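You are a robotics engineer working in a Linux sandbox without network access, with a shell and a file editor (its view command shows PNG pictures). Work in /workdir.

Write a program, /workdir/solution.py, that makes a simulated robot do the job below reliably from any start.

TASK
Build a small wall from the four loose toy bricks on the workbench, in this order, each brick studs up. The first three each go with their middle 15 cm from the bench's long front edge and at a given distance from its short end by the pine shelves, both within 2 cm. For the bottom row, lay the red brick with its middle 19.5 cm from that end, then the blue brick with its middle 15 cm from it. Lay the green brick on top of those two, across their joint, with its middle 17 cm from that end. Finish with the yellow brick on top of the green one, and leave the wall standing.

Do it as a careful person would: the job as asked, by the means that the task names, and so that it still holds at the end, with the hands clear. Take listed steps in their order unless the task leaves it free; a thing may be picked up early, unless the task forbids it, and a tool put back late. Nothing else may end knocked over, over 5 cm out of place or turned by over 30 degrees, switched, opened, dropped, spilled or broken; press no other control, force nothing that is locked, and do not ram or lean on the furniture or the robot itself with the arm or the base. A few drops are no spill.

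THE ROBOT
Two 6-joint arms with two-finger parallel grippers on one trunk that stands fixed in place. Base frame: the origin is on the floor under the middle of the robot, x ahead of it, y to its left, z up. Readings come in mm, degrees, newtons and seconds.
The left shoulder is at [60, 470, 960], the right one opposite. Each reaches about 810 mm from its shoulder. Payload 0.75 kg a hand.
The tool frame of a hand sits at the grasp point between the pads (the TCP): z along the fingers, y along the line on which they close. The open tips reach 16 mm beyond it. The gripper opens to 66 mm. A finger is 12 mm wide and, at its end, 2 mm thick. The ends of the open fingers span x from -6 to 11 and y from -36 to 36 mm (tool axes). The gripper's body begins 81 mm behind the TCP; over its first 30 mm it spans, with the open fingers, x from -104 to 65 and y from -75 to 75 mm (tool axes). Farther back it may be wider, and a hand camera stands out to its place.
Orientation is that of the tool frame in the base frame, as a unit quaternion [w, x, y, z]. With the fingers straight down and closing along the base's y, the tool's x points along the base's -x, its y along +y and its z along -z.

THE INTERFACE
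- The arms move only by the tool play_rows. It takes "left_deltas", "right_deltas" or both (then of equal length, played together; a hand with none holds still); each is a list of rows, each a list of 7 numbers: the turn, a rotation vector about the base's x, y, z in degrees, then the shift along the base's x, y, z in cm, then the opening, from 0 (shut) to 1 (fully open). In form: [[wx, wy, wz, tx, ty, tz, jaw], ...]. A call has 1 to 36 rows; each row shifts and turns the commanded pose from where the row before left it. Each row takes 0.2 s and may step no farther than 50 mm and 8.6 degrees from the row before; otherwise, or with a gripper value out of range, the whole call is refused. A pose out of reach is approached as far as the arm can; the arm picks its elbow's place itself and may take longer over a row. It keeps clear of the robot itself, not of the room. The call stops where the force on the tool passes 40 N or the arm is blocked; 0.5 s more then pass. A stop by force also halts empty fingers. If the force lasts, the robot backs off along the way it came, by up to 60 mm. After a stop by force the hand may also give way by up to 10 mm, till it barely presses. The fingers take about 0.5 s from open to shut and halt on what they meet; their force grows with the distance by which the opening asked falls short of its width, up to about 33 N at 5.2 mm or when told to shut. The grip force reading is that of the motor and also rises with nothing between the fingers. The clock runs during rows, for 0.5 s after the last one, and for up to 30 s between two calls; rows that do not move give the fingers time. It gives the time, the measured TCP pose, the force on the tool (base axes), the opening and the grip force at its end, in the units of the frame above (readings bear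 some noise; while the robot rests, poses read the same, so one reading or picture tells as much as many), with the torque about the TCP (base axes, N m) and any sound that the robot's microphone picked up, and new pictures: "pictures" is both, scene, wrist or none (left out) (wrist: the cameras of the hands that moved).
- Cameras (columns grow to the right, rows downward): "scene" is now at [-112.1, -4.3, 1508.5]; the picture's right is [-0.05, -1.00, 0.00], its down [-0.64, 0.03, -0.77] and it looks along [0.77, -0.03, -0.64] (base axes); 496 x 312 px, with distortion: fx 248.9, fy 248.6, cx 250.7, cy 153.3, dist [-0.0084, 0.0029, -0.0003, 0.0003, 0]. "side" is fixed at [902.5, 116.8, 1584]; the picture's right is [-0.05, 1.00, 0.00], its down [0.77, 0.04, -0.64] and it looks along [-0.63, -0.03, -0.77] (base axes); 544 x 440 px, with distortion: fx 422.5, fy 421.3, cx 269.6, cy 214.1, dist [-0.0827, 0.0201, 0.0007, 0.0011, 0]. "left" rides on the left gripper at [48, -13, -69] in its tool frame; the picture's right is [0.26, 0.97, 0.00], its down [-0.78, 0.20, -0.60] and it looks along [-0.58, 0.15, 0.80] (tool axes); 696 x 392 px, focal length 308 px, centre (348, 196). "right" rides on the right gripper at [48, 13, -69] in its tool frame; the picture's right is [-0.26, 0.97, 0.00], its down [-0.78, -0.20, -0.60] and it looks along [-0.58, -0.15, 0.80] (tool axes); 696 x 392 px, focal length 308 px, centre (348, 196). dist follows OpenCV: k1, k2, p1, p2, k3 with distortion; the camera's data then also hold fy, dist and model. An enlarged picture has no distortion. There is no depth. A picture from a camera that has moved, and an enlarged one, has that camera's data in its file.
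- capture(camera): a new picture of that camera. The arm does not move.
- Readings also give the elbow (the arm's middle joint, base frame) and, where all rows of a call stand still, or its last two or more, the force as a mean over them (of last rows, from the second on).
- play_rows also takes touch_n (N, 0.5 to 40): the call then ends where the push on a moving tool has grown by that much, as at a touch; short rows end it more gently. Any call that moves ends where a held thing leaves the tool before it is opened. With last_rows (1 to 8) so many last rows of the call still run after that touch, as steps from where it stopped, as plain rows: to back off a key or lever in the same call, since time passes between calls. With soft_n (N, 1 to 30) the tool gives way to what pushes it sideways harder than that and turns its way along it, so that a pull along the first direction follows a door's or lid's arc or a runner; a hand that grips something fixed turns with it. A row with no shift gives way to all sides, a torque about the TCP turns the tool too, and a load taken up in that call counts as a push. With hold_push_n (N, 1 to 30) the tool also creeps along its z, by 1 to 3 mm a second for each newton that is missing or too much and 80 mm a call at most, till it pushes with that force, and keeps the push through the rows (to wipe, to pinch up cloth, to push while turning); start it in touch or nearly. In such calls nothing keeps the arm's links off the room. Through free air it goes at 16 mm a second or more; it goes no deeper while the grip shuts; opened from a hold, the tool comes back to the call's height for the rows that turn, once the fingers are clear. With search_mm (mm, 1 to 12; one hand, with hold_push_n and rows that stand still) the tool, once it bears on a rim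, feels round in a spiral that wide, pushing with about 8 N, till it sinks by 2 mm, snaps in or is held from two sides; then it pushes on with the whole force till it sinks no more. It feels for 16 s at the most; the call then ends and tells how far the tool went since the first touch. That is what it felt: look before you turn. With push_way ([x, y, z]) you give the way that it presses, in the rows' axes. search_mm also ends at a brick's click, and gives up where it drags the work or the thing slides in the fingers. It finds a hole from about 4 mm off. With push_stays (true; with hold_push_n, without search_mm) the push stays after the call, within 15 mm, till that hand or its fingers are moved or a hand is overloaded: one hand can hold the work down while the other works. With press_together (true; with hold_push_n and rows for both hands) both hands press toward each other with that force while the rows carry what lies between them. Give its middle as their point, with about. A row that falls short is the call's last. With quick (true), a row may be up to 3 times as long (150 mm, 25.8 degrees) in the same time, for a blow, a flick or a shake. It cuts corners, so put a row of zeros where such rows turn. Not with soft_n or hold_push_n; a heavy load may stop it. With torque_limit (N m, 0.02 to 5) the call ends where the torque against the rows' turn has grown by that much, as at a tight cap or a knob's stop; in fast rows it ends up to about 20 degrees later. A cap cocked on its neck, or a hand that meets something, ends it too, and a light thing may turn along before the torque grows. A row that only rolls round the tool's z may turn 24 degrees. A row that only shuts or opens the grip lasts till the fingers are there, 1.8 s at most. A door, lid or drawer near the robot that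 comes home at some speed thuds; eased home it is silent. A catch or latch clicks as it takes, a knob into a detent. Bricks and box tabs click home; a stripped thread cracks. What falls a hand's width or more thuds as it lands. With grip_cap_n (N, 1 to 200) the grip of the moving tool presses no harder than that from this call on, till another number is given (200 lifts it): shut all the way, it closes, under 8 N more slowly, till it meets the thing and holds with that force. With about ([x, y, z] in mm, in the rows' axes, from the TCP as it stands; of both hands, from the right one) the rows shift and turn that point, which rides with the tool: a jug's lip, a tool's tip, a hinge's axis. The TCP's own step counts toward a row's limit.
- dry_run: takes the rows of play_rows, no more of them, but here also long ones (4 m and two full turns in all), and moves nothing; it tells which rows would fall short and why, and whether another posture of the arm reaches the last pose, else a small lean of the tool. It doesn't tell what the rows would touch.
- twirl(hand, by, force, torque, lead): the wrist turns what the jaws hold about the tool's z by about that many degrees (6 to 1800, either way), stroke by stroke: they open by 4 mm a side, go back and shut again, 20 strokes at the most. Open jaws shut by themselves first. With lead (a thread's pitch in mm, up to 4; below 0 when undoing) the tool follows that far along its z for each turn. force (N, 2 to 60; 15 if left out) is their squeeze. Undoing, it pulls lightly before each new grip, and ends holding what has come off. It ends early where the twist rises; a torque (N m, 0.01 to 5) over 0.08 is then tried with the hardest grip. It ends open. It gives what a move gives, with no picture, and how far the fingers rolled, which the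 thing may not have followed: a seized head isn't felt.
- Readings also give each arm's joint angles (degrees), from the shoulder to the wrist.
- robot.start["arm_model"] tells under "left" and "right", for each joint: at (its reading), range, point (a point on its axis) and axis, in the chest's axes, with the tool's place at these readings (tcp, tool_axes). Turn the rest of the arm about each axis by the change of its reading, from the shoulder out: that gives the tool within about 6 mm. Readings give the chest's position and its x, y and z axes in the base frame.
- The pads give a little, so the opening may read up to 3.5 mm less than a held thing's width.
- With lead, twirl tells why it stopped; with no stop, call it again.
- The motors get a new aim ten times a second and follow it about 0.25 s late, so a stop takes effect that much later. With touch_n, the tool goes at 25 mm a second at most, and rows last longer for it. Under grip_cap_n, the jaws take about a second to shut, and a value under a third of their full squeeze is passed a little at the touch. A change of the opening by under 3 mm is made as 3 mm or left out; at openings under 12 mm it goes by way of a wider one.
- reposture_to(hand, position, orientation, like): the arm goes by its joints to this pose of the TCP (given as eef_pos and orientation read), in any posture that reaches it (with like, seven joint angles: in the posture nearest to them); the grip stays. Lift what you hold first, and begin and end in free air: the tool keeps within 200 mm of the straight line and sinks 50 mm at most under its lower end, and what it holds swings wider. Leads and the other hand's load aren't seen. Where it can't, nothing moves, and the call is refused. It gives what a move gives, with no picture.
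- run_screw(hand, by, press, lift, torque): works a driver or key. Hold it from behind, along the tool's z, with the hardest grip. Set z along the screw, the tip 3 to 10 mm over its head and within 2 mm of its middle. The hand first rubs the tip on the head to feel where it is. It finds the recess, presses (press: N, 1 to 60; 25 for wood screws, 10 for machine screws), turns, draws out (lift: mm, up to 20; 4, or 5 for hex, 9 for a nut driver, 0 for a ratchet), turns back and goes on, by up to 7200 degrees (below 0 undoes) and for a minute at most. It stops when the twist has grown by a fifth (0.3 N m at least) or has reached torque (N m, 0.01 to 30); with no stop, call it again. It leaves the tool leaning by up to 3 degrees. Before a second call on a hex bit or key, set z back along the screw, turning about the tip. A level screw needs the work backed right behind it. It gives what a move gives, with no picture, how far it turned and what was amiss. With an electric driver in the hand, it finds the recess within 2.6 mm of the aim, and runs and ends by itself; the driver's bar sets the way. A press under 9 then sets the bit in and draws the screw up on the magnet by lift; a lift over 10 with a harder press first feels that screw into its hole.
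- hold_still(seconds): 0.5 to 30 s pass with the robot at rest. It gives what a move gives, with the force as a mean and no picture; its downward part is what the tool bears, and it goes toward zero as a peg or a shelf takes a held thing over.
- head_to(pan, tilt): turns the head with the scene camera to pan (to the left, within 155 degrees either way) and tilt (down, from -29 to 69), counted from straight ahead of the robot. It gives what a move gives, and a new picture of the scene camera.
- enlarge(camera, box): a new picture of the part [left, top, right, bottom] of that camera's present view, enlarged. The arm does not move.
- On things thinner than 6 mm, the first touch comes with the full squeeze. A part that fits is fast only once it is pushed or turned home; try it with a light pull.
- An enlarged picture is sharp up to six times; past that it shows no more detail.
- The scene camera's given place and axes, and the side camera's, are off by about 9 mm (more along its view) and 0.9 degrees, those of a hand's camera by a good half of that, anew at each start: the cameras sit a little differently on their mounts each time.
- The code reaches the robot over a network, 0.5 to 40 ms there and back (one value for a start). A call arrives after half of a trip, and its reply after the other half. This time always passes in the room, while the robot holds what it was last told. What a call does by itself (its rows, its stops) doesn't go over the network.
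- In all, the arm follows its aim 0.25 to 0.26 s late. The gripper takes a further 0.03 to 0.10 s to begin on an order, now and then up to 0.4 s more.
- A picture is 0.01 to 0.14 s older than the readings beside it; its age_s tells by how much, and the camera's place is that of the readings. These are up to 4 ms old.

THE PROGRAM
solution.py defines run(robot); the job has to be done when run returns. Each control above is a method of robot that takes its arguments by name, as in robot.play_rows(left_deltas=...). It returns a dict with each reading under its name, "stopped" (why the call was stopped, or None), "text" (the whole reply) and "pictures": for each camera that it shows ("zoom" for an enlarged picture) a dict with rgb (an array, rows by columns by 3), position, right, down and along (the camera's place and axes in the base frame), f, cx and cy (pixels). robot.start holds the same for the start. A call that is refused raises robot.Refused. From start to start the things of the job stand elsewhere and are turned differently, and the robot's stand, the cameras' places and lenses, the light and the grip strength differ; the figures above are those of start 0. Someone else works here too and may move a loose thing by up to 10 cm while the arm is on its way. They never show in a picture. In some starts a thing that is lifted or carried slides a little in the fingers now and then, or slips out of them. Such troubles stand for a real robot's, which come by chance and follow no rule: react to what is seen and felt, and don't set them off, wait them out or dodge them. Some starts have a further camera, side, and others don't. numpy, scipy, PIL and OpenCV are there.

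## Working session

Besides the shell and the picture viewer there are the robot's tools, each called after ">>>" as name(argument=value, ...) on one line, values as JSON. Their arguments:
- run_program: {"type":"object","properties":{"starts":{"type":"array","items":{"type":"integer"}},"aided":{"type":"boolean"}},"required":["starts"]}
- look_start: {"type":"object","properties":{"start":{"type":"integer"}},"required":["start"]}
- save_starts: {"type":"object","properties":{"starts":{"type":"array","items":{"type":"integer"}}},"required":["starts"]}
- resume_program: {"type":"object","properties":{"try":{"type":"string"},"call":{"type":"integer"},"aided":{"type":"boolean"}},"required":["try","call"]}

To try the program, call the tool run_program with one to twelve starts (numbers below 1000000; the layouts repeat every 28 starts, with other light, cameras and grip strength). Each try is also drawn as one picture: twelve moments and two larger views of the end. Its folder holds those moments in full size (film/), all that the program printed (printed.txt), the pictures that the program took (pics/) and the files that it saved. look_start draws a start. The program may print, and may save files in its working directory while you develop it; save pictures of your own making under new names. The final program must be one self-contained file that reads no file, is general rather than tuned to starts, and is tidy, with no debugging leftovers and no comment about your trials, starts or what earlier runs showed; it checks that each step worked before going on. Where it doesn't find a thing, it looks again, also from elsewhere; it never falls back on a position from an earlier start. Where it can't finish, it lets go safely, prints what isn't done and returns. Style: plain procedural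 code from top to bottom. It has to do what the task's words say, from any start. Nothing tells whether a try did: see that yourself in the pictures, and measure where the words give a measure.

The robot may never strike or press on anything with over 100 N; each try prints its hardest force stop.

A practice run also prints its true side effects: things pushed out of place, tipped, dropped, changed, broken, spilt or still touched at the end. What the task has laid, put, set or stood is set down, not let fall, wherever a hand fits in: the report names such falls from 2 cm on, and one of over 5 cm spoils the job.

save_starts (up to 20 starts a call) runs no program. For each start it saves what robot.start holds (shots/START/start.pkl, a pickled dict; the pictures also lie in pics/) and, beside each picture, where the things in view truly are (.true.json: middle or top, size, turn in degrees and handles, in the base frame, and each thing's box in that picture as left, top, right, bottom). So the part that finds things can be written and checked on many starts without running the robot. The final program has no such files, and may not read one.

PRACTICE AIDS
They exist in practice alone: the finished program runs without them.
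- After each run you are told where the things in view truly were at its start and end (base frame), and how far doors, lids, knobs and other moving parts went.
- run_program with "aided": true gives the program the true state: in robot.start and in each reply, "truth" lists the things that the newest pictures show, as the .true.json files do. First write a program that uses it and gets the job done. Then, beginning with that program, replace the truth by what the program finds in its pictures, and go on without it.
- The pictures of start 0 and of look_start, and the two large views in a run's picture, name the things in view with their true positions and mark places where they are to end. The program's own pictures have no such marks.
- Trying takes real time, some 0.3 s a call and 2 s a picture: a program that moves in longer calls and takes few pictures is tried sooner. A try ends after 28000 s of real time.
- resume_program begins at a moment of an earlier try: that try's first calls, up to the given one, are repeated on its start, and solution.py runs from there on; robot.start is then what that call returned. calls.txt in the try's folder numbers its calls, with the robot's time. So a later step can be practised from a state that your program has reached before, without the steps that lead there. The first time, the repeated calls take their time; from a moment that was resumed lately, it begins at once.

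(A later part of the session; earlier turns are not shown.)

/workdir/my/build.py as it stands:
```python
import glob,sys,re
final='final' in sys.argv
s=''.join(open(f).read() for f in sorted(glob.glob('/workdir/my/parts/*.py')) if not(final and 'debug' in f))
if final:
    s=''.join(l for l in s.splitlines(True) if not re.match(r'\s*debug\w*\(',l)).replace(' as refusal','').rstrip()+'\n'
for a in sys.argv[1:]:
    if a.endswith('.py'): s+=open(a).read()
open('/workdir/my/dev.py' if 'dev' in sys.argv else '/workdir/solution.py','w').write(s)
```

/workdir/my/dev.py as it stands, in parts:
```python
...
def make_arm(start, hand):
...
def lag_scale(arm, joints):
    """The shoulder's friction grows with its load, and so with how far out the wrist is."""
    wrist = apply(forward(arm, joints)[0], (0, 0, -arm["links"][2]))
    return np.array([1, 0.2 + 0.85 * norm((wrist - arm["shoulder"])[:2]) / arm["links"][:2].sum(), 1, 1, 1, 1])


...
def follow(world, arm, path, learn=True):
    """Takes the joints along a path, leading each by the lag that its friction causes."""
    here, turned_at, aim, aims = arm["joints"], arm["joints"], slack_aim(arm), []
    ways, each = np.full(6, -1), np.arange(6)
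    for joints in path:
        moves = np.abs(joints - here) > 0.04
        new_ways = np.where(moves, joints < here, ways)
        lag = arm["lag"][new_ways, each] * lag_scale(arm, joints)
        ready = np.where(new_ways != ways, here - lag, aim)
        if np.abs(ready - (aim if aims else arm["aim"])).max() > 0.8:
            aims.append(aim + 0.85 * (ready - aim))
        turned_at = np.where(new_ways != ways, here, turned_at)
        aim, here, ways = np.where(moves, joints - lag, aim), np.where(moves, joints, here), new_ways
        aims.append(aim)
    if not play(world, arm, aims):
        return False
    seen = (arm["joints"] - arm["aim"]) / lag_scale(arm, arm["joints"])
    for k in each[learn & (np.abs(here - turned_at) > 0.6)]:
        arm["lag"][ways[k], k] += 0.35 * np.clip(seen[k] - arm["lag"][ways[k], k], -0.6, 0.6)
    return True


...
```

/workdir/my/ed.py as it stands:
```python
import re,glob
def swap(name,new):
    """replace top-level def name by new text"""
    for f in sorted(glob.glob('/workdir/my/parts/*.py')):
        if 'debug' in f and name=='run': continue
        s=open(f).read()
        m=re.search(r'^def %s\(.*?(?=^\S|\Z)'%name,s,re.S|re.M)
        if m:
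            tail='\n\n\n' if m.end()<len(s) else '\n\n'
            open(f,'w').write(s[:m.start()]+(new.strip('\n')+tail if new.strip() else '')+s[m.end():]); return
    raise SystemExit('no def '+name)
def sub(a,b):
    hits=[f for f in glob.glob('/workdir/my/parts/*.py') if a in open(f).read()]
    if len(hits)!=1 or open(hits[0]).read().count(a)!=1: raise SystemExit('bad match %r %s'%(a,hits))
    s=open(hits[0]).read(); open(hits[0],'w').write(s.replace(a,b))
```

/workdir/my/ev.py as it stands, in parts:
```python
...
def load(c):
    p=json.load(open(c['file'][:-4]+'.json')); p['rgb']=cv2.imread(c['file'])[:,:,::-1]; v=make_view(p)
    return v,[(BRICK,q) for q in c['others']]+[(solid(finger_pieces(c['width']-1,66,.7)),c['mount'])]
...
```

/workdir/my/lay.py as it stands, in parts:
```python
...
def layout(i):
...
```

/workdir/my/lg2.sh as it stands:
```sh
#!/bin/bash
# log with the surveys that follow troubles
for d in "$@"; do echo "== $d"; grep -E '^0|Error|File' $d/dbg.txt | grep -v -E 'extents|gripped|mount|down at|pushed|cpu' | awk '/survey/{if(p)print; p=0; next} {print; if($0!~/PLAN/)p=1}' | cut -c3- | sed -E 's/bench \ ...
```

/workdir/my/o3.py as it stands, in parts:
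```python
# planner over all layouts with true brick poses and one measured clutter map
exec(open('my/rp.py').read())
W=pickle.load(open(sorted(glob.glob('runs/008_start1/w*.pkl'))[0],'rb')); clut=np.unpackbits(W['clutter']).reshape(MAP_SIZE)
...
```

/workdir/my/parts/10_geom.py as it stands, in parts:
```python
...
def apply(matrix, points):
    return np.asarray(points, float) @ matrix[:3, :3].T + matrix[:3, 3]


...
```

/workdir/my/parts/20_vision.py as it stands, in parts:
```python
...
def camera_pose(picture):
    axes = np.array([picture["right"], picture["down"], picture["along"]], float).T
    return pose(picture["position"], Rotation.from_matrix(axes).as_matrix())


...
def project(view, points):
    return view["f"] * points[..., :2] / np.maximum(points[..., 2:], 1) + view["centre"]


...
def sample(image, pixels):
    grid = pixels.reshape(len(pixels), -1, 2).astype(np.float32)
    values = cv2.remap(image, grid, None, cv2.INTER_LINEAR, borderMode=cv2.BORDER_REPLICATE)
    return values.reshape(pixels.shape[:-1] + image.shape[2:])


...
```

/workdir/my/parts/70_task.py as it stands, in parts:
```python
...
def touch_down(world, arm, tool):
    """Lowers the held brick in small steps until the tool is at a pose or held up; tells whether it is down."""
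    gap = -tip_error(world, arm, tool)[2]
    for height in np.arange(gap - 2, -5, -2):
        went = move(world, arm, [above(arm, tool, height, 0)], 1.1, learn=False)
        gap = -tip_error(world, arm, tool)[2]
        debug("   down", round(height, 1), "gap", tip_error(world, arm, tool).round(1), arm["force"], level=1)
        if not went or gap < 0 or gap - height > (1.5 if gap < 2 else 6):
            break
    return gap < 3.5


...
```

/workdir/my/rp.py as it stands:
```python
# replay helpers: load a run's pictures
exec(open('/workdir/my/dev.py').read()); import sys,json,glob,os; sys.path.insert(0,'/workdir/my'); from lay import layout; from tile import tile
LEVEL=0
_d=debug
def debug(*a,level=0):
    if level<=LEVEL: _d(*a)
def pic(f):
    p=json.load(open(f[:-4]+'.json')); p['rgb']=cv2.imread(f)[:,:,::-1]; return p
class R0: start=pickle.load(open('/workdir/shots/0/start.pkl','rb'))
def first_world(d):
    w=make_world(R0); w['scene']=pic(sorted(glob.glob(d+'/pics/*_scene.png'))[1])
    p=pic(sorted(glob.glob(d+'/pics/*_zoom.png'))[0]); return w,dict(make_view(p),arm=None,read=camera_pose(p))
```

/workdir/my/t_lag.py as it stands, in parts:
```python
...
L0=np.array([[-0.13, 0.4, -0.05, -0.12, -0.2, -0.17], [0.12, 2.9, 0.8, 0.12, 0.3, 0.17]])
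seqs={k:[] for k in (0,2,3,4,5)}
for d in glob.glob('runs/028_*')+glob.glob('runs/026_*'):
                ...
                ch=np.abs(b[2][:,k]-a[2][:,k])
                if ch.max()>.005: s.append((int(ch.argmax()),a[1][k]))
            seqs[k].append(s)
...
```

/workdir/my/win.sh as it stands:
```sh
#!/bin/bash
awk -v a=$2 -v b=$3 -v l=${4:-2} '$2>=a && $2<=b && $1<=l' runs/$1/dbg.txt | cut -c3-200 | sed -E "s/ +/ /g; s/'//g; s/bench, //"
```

```bash
cd /workdir && python3 my/build.py dev && cat > my/t_lag2.py <<'E'
exec(open('my/rp.py').read()); A=make_arm(R0.start,'left')
s=open('my/t_lag.py').read().replace("for k in (0,2,3,4,5)}","for k in (1,)}").replace("    # split","    for r in R: sc=lag_scale(A,r[0]); r[1]/=sc; r[2]/=sc\n    # split").replace("ch.max()>.005","ch.max()>.02")
exec(s)
for q in seqs[1]: print([(round(float(np.mean([o for w,o in q if w==x])),2),round(float(np.std([o for w,o in q if w==x])),2)) for x in (0,1)],end=' ')
E
python3 my/t_lag2.py
```

```text
1 390 0,0:0.367 0.35,0:0.355 0.2,0:0.345 0.2,0.1:0.341 0.2,0.2:0.341 0.35,0.2:0.350 0.35,0.35:0.350 0.5,0.3:0.362 0.5,0.5:0.361 0.7,0.5:0.381 mean [0.4, 2.89]
[(0.16, 0.31), (2.77, 0.35)] [(0.31, 0.17), (2.63, 0.48)] [(0.47, 0.17), (2.99, 0.31)] [(0.19, 0.28), (2.59, 0.62)] [(0.53, 0.24), (3.16, 0.44)] [(0.32, 0.16), (2.73, 0.37)] [(0.5, 0.12), (2.93, 0.41)] [(0.32, 0.2), (3.07, 0.2)] [(0.46, 0.23), (2.47, 0.63)] [(0.57, 0.19), (2.87, 0.44)] [(0.62, 0.26), (2.99, 0.46)] [(0.51, 0.23), (3.1, 0.39)] [(0.45, 0.18), (2.53, 0.52)] 
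```

```bash
cd /workdir && python3 - <<'E'
import sys; sys.path.insert(0,'my')
from ed import *
sub('''    seen = (arm["joints"] - arm["aim"]) / lag_scale(arm, arm["joints"])
    for k in each[learn & (np.abs(here - turned_at) > 0.6)]:
        arm["lag"][ways[k], k] += 0.35 * np.clip(seen[k] - arm["lag"][ways[k], k], -0.6, 0.6)
''','''    surprise = (arm["joints"] - arm["aim"]) / lag_scale(arm, arm["joints"]) - arm["lag"][ways, each]
    arm["lag"] += 0.2 * np.clip(surprise, -0.6, 0.6) * (learn & (np.abs(here - turned_at) > 0.6))
''')
sub("np.arange(gap - 2, -5, -2)","np.arange(gap - 2, -9, -2)")
sub("(1.5 if gap < 2 else 6)","np.interp(gap, (2, 5), (1.5, 11))")
E
my/lg2.sh runs/028_start76 runs/028_start82; my/win.sh 028_start76 155 165 2 | tail -22 | cut -c1-120; my/win.sh 028_start82 144 146 2 | cut -c1-120
```

```text
== runs/028_start76
 0 PLAN 0 red left size 20 tilt 50 room 16 cost 11 ([380, 70, 0], 60, 0)
 32 PLAN 0 red left size 20 tilt 50 room 16 cost 11 ([410, 70, 0], 60, 0)
 76 grip change [ 0 0 -2 0 -7 1 ] width 19.1
 94 survey 25 r [411 68 0 ] 56/0 b [110 217 0 ] 67/0 g [220 69 0 ] 11/0 y [ 82 103 0 ] 16/0
 94 PLAN 0 red left size 40 tilt 25 cost 0 wall
135 PLAN 1 blue right size 40 tilt 25 cost 4 ([50, 45, 0], -209, 0)
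152 PLAN 1 blue right size 40 tilt 25 cost 4 ([50, 45, 0], -209, 0)
164 PICK: seen False [0 0 0 0 0 0]
164 MOVE FAILED None 52.9
170 survey 51 r [195 147 0 ] -0/0 b [ 30 209 0 ] 77/0 g [221 69 0 ] 11/0 y [ 82 103 0 ] 16/0
170 PLAN 1 blue right size 20 tilt 30 cost 3 wall
224 PLAN 2 green left size 40 tilt 25 cost 0 wall
264 PLAN 3 yellow left size 40 tilt 25 cost 0 wall
== runs/028_start82
 0 PLAN 0 red left size 40 tilt 35 cost 1 wall
 26 PLAN 0 red left size 40 tilt 35 cost 2 wall
 68 PLAN 1 blue left size 40 tilt 40 cost 4 wall
138 PLAN 2 green left size 40 tilt 25 cost 0 wall
145 PICK: seen False [ 0 0 0 0 0 0]
145 MOVE FAILED None 65.3
152 survey 46 r [194 146 0 ] -0/0 b [149 143 0 ] -0/0 g [279 155 0 ] -83/0 y [177 29 0 ] 20/0
152 PLAN 2 green left size 20 tilt 30 cost 2 ([350, 70, 0], -210, 0)
206 PLAN 2 green left size 40 tilt 25 cost 0 wall
250 PLAN 3 yellow left size 40 tilt 25 cost 0 wall
160.6 fit sight green None
160.6 fit sight red (1.0, 19, 19)
160.6 surprise [right, red] 1.2 [ 2.7 0.5 1. 0.8 -0.4 0.6]
160.6 fit sight blue (1.0, 72, 95)
160.6 surprise [right, blue] 0.4 [ 0.3 -0.1 -0.5 0.4 -0.1 -0.2]
160.6 fit sight yellow None
160.6 fit recognise yellow None
160.6 view 44 b[110.3 217.3] g[221.1 69.5] y[ 82.6 103.8] r[195.5 147.9]
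160.6 pick 20 [ 13.1 14.2 -24.7 0.2 0.1 0. ]
164.1 settle [-0.6 -1.3 1.4 -0.2 -0. -0. ] [-16.1 -16.3 0.2]
164.1 fit sight green None
164.1 fit sight red (1.0, 20, 15)
164.1 surprise [right, red] 0.7 [ 0.7 -0.5 0.2 0.3 -0.3 0.2]
164.1 fit sight blue None
164.1 fit sight yellow None
164.1 view 45 b[110.3 217.3] g[221.1 69.5] y[ 82.6 103.8] r[195.5 147.9]
164.1 PICK: seen False [-0.3 0.1 0.7 -0. 0. -0.1]
164.1 MOVE FAILED None 52.9
145.6 fit sight blue None
145.6 fit sight red None
145.6 fit sight green None
145.6 fit sight yellow None
145.6 fit recognise red None
145.6 view 40 g[279.5 57.3] y[177.7 29.2] r[194.2 146.5] b[149.8 143.6]
145.6 PICK: seen False [ 0. 0. 0. -0. 0. -0.]
145.6 MOVE FAILED None 65.3
```

>>> save_starts(starts=[1020,1021,1022,1023,1024,1025,1026,1027,1028,1029,1030,1031,1032,1033,1034,1035,1036,1037,1038,1039])

```text
shots/1020: start.pkl, pics/000_scene.true.json, pics/000_right.true.json, pics/000_left.true.json, pics/000_side.true.json
shots/1021: start.pkl, pics/000_scene.true.json, pics/000_right.true.json, pics/000_left.true.json, pics/000_side.true.json
shots/1022: start.pkl, pics/000_scene.true.json, pics/000_right.true.json, pics/000_left.true.json, pics/000_side.true.json
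shots/1023: start.pkl, pics/000_scene.true.json, pics/000_right.true.json, pics/000_left.true.json, pics/000_side.true.json
shots/1024: start.pkl, pics/000_scene.true.json, pics/000_right.true.json, pics/000_left.true.json, pics/000_side.true.json
shots/1025: start.pkl, pics/000_scene.true.json, pics/000_right.true.json, pics/000_left.true.json, pics/000_side.true.json
shots/1026: start.pkl, pics/000_scene.true.json, pics/000_right.true.json, pics/000_left.true.json, pics/000_side.true.json
shots/1027: start.pkl, pics/000_scene.true.json, pics/000_right.true.json, pics/000_left.true.json, pics/000_side.true.json
shots/1028: start.pkl, pics/000_scene.true.json, pics/000_right.true.json, pics/000_left.true.json, pics/000_side.true.json
shots/1029: start.pkl, pics/000_scene.true.json, pics/000_right.true.json, pics/000_left.true.json, pics/000_side.true.json
shots/1030: start.pkl, pics/000_scene.true.json, pics/000_right.true.json, pics/000_left.true.json, pics/000_side.true.json
shots/1031: start.pkl, pics/000_scene.true.json, pics/000_right.true.json, pics/000_left.true.json, pics/000_side.true.json
shots/1032: start.pkl, pics/000_scene.true.json, pics/000_right.true.json, pics/000_left.true.json, pics/000_side.true.json
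shots/1033: start.pkl, pics/000_scene.true.json, pics/000_right.true.json, pics/000_left.true.json, pics/000_side.true.json
shots/1034: start.pkl, pics/000_scene.true.json, pics/000_right.true.json, pics/000_left.true.json, pics/000_side.true.json
shots/1035: start.pkl, pics/000_scene.true.json, pics/000_right.true.json, pics/000_left.true.json, pics/000_side.true.json
shots/1036: start.pkl, pics/000_scene.true.json, pics/000_right.true.json, pics/000_left.true.json, pics/000_side.true.json
shots/1037: start.pkl, pics/000_scene.true.json, pics/000_right.true.json, pics/000_left.true.json, pics/000_side.true.json
shots/1038: start.pkl, pics/000_scene.true.json, pics/000_right.true.json, pics/000_left.true.json, pics/000_side.true.json
shots/1039: start.pkl, pics/000_scene.true.json, pics/000_right.true.json, pics/000_left.true.json, pics/000_side.true.json
```

>>> save_starts(starts=[1040,1041,1042,1043,1044,1045,1046,1047,1048,1049,1050,1051,1052,1053,1054,1055,1056,1057,1058,1059])

```text
shots/1040: start.pkl, pics/000_scene.true.json, pics/000_right.true.json, pics/000_left.true.json, pics/000_side.true.json
shots/1041: start.pkl, pics/000_scene.true.json, pics/000_right.true.json, pics/000_left.true.json, pics/000_side.true.json
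shots/1042: start.pkl, pics/000_scene.true.json, pics/000_right.true.json, pics/000_left.true.json, pics/000_side.true.json
shots/1043: start.pkl, pics/000_scene.true.json, pics/000_right.true.json, pics/000_left.true.json, pics/000_side.true.json
shots/1044: start.pkl, pics/000_scene.true.json, pics/000_right.true.json, pics/000_left.true.json, pics/000_side.true.json
shots/1045: start.pkl, pics/000_scene.true.json, pics/000_right.true.json, pics/000_left.true.json, pics/000_side.true.json
shots/1046: start.pkl, pics/000_scene.true.json, pics/000_right.true.json, pics/000_left.true.json, pics/000_side.true.json
shots/1047: start.pkl, pics/000_scene.true.json, pics/000_right.true.json, pics/000_left.true.json, pics/000_side.true.json
shots/1048: start.pkl, pics/000_scene.true.json, pics/000_right.true.json, pics/000_left.true.json, pics/000_side.true.json
shots/1049: start.pkl, pics/000_scene.true.json, pics/000_right.true.json, pics/000_left.true.json, pics/000_side.true.json
shots/1050: start.pkl, pics/000_scene.true.json, pics/000_right.true.json, pics/000_left.true.json, pics/000_side.true.json
shots/1051: start.pkl, pics/000_scene.true.json, pics/000_right.true.json, pics/000_left.true.json, pics/000_side.true.json
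shots/1052: start.pkl, pics/000_scene.true.json, pics/000_right.true.json, pics/000_left.true.json, pics/000_side.true.json
shots/1053: start.pkl, pics/000_scene.true.json, pics/000_right.true.json, pics/000_left.true.json, pics/000_side.true.json
shots/1054: start.pkl, pics/000_scene.true.json, pics/000_right.true.json, pics/000_left.true.json, pics/000_side.true.json
shots/1055: start.pkl, pics/000_scene.true.json, pics/000_right.true.json, pics/000_left.true.json, pics/000_side.true.json
shots/1056: start.pkl, pics/000_scene.true.json, pics/000_right.true.json, pics/000_left.true.json, pics/000_side.true.json
shots/1057: start.pkl, pics/000_scene.true.json, pics/000_right.true.json, pics/000_left.true.json, pics/000_side.true.json
shots/1058: start.pkl, pics/000_scene.true.json, pics/000_right.true.json, pics/000_left.true.json, pics/000_side.true.json
shots/1059: start.pkl, pics/000_scene.true.json, pics/000_right.true.json, pics/000_left.true.json, pics/000_side.true.json
```

>>> save_starts(starts=[1060,1061,1062,1063,1064,1065,1066,1067,1068,1069,1070,1071,1072,1073,1074,1075,1076,1077,1078,1079])

```text
shots/1060: start.pkl, pics/000_scene.true.json, pics/000_right.true.json, pics/000_left.true.json, pics/000_side.true.json
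shots/1061: start.pkl, pics/000_scene.true.json, pics/000_right.true.json, pics/000_left.true.json, pics/000_side.true.json
shots/1062: start.pkl, pics/000_scene.true.json, pics/000_right.true.json, pics/000_left.true.json, pics/000_side.true.json
shots/1063: start.pkl, pics/000_scene.true.json, pics/000_right.true.json, pics/000_left.true.json, pics/000_side.true.json
shots/1064: start.pkl, pics/000_scene.true.json, pics/000_right.true.json, pics/000_left.true.json, pics/000_side.true.json
shots/1065: start.pkl, pics/000_scene.true.json, pics/000_right.true.json, pics/000_left.true.json, pics/000_side.true.json
shots/1066: start.pkl, pics/000_scene.true.json, pics/000_right.true.json, pics/000_left.true.json, pics/000_side.true.json
shots/1067: start.pkl, pics/000_scene.true.json, pics/000_right.true.json, pics/000_left.true.json, pics/000_side.true.json
shots/1068: start.pkl, pics/000_scene.true.json, pics/000_right.true.json, pics/000_left.true.json, pics/000_side.true.json
shots/1069: start.pkl, pics/000_scene.true.json, pics/000_right.true.json, pics/000_left.true.json, pics/000_side.true.json
shots/1070: start.pkl, pics/000_scene.true.json, pics/000_right.true.json, pics/000_left.true.json, pics/000_side.true.json
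shots/1071: start.pkl, pics/000_scene.true.json, pics/000_right.true.json, pics/000_left.true.json, pics/000_side.true.json
shots/1072: start.pkl, pics/000_scene.true.json, pics/000_right.true.json, pics/000_left.true.json, pics/000_side.true.json
shots/1073: start.pkl, pics/000_scene.true.json, pics/000_right.true.json, pics/000_left.true.json, pics/000_side.true.json
shots/1074: start.pkl, pics/000_scene.true.json, pics/000_right.true.json, pics/000_left.true.json, pics/000_side.true.json
shots/1075: start.pkl, pics/000_scene.true.json, pics/000_right.true.json, pics/000_left.true.json, pics/000_side.true.json
shots/1076: start.pkl, pics/000_scene.true.json, pics/000_right.true.json, pics/000_left.true.json, pics/000_side.true.json
shots/1077: start.pkl, pics/000_scene.true.json, pics/000_right.true.json, pics/000_left.true.json, pics/000_side.true.json
shots/1078: start.pkl, pics/000_scene.true.json, pics/000_right.true.json, pics/000_left.true.json, pics/000_side.true.json
shots/1079: start.pkl, pics/000_scene.true.json, pics/000_right.true.json, pics/000_left.true.json, pics/000_side.true.json
```

>>> save_starts(starts=[1080,1081,1082,1083,1084,1085,1086,1087,1088,1089,1090,1091,1092,1093,1094,1095,1096,1097,1098,1099])

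```text
shots/1080: start.pkl, pics/000_scene.true.json, pics/000_right.true.json, pics/000_left.true.json, pics/000_side.true.json
shots/1081: start.pkl, pics/000_scene.true.json, pics/000_right.true.json, pics/000_left.true.json, pics/000_side.true.json
shots/1082: start.pkl, pics/000_scene.true.json, pics/000_right.true.json, pics/000_left.true.json, pics/000_side.true.json
shots/1083: start.pkl, pics/000_scene.true.json, pics/000_right.true.json, pics/000_left.true.json, pics/000_side.true.json
shots/1084: start.pkl, pics/000_scene.true.json, pics/000_right.true.json, pics/000_left.true.json, pics/000_side.true.json
shots/1085: start.pkl, pics/000_scene.true.json, pics/000_right.true.json, pics/000_left.true.json, pics/000_side.true.json
shots/1086: start.pkl, pics/000_scene.true.json, pics/000_right.true.json, pics/000_left.true.json, pics/000_side.true.json
shots/1087: start.pkl, pics/000_scene.true.json, pics/000_right.true.json, pics/000_left.true.json, pics/000_side.true.json
shots/1088: start.pkl, pics/000_scene.true.json, pics/000_right.true.json, pics/000_left.true.json, pics/000_side.true.json
shots/1089: start.pkl, pics/000_scene.true.json, pics/000_right.true.json, pics/000_left.true.json, pics/000_side.true.json
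shots/1090: start.pkl, pics/000_scene.true.json, pics/000_right.true.json, pics/000_left.true.json, pics/000_side.true.json
shots/1091: start.pkl, pics/000_scene.true.json, pics/000_right.true.json, pics/000_left.true.json, pics/000_side.true.json
shots/1092: start.pkl, pics/000_scene.true.json, pics/000_right.true.json, pics/000_left.true.json, pics/000_side.true.json
shots/1093: start.pkl, pics/000_scene.true.json, pics/000_right.true.json, pics/000_left.true.json, pics/000_side.true.json
shots/1094: start.pkl, pics/000_scene.true.json, pics/000_right.true.json, pics/000_left.true.json, pics/000_side.true.json
shots/1095: start.pkl, pics/000_scene.true.json, pics/000_right.true.json, pics/000_left.true.json, pics/000_side.true.json
shots/1096: start.pkl, pics/000_scene.true.json, pics/000_right.true.json, pics/000_left.true.json, pics/000_side.true.json
shots/1097: start.pkl, pics/000_scene.true.json, pics/000_right.true.json, pics/000_left.true.json, pics/000_side.true.json
shots/1098: start.pkl, pics/000_scene.true.json, pics/000_right.true.json, pics/000_left.true.json, pics/000_side.true.json
shots/1099: start.pkl, pics/000_scene.true.json, pics/000_right.true.json, pics/000_left.true.json, pics/000_side.true.json
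```

>>> save_starts(starts=[1100,1101,1102,1103,1104,1105,1106,1107,1108,1109,1110,1111,1112,1113,1114,1115,1116,1117,1118,1119])

```text
shots/1100: start.pkl, pics/000_scene.true.json, pics/000_right.true.json, pics/000_left.true.json, pics/000_side.true.json
shots/1101: start.pkl, pics/000_scene.true.json, pics/000_right.true.json, pics/000_left.true.json, pics/000_side.true.json
shots/1102: start.pkl, pics/000_scene.true.json, pics/000_right.true.json, pics/000_left.true.json, pics/000_side.true.json
shots/1103: start.pkl, pics/000_scene.true.json, pics/000_right.true.json, pics/000_left.true.json, pics/000_side.true.json
shots/1104: start.pkl, pics/000_scene.true.json, pics/000_right.true.json, pics/000_left.true.json, pics/000_side.true.json
shots/1105: start.pkl, pics/000_scene.true.json, pics/000_right.true.json, pics/000_left.true.json, pics/000_side.true.json
shots/1106: start.pkl, pics/000_scene.true.json, pics/000_right.true.json, pics/000_left.true.json, pics/000_side.true.json
shots/1107: start.pkl, pics/000_scene.true.json, pics/000_right.true.json, pics/000_left.true.json, pics/000_side.true.json
shots/1108: start.pkl, pics/000_scene.true.json, pics/000_right.true.json, pics/000_left.true.json, pics/000_side.true.json
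shots/1109: start.pkl, pics/000_scene.true.json, pics/000_right.true.json, pics/000_left.true.json, pics/000_side.true.json
shots/1110: start.pkl, pics/000_scene.true.json, pics/000_right.true.json, pics/000_left.true.json, pics/000_side.true.json
shots/1111: start.pkl, pics/000_scene.true.json, pics/000_right.true.json, pics/000_left.true.json, pics/000_side.true.json
shots/1112: start.pkl, pics/000_scene.true.json, pics/000_right.true.json, pics/000_left.true.json, pics/000_side.true.json
shots/1113: start.pkl, pics/000_scene.true.json, pics/000_right.true.json, pics/000_left.true.json, pics/000_side.true.json
shots/1114: start.pkl, pics/000_scene.true.json, pics/000_right.true.json, pics/000_left.true.json, pics/000_side.true.json
shots/1115: start.pkl, pics/000_scene.true.json, pics/000_right.true.json, pics/000_left.true.json, pics/000_side.true.json
shots/1116: start.pkl, pics/000_scene.true.json, pics/000_right.true.json, pics/000_left.true.json, pics/000_side.true.json
shots/1117: start.pkl, pics/000_scene.true.json, pics/000_right.true.json, pics/000_left.true.json, pics/000_side.true.json
shots/1118: start.pkl, pics/000_scene.true.json, pics/000_right.true.json, pics/000_left.true.json, pics/000_side.true.json
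shots/1119: start.pkl, pics/000_scene.true.json, pics/000_right.true.json, pics/000_left.true.json, pics/000_side.true.json
```

```bash
cd /workdir && cat > my/t_ext2.py <<'E'
exec(open('my/rp.py').read())
S=sorted(int(x) for x in os.listdir('shots')); F=[]
for s in S:
    st=pickle.load(open(f'shots/{s}/start.pkl','rb')); c,_=layout(s); f=[]
    p=st['pictures']['scene']; U=np.array([1,1])/2**.5;V=np.array([1,-1])/2**.5
    g=np.array([np.r_[c+u*U+v*V,860] for u in range(30,900,15) for v in range(30,170,15)])
    v=dict(f=p['f'],centre=np.array([p['cx'],p['cy']])); px=sample(p['rgb'].astype(np.float32),project(v,apply(inv(camera_pose(p)),g)))
    m=np.median(px[px[:,0]>np.percentile(px[:,0],50)],0); f+=[m[0],np.log(m[0]/m[2])*100,np.log(m[1]**2/m[0]/m[2])*100]
    for h in ('left','right'):
        im=st['pictures'][h]['rgb'].astype(np.float32); q=im.reshape(-1,3); m=np.median(q[q.max(1)>np.percentile(q.max(1),60)],0)
        f+=[np.log(m.mean())*100,np.log(m[0]/m[2])*100,np.log(m[1]**2/m[0]/m[2])*100]
    for h in ('scene','left','right'):
        y=st['pictures'][h]['rgb'].astype(np.float32).mean(2); b1=cv2.GaussianBlur(y,(0,0),1); b2=cv2.GaussianBlur(y,(0,0),3)
        f+=[np.median(np.abs(y-b1))*100,np.percentile(np.abs(y-b1),99.5)/np.percentile(np.abs(b1-b2),99.5)*100]
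    F.append(f)
F=np.array(F); S=np.array(S)
for l in range(28): F[S%28==l,3:]-=np.median(F[S%28==l,3:],0)
names='sR sWarm sGreen lB lWarm lGreen rB rWarm rGreen sNoise sSharp lNoise lSharp rNoise rSharp'.split()
for k,n in enumerate(names):
    o=np.argsort(F[:,k]); print(n,'med %.0f'%np.median(F[:,k]),*['%d:%.0f'%(S[i],F[i,k]) for i in o[:3]],'..',*['%d:%.0f'%(S[i],F[i,k]) for i in o[-3:]])
Z=(F-np.median(F,0))/F.std(0); sc=(Z[:,[0,1,2,3,4,5,9,10,11,12]]**2).sum(1); print([(int(S[i]),round(sc[i])) for i in np.argsort(-sc)[:20]])
E
python3 my/t_ext2.py
```

```text
sR med 168 8:129 1024:132 1037:132 .. 1029:246 1109:254 37:254
sWarm med 60 1111:42 21:42 1098:45 .. 1054:74 1028:75 1107:77
sGreen med 13 13:5 1098:5 1107:7 .. 1086:20 1114:21 1070:21
lB med 0 1109:-31 22:-30 1002:-30 .. 1079:23 12:26 31:29
lWarm med 0 13:-23 5:-21 1030:-18 .. 1054:19 1028:19 1040:28
lGreen med 0 9:-24 1109:-23 1117:-18 .. 1007:14 1024:16 1108:24
rB med 0 1066:-27 1112:-26 0:-25 .. 1119:19 1008:20 1038:26
rWarm med 0 1078:-23 31:-20 1002:-19 .. 1027:14 4:16 1094:17
rGreen med 0 1046:-23 1060:-20 1096:-16 .. 1077:12 11:14 29:14
sNoise med 0 1092:-75 1013:-69 39:-66 .. 1002:80 1003:80 27:84
sSharp med 0 1007:-39 1017:-36 1060:-35 .. 1012:37 5:39 1047:42
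lNoise med 0 1108:-51 1016:-46 13:-45 .. 1004:73 1027:81 1078:82
lSharp med 0 1113:-46 14:-39 0:-39 .. 33:61 1023:65 1028:66
rNoise med 0 1110:-53 1046:-51 3:-47 .. 1115:65 1107:66 17:69
rSharp med 0 19:-63 1016:-62 1097:-61 .. 1050:60 2:62 1043:77
[(1109, 47), (9, 35), (13, 32), (1108, 30), (21, 25), (1086, 24), (1040, 24), (1111, 24), (1117, 23), (1002, 23), (37, 23), (1029, 23), (22, 22), (1025, 21), (1028, 20), (1027, 19), (1107, 19), (1078, 19), (27, 18), (5, 18)]
```

```bash
cd /workdir && python3 my/build.py
```

```text
(no output)
```

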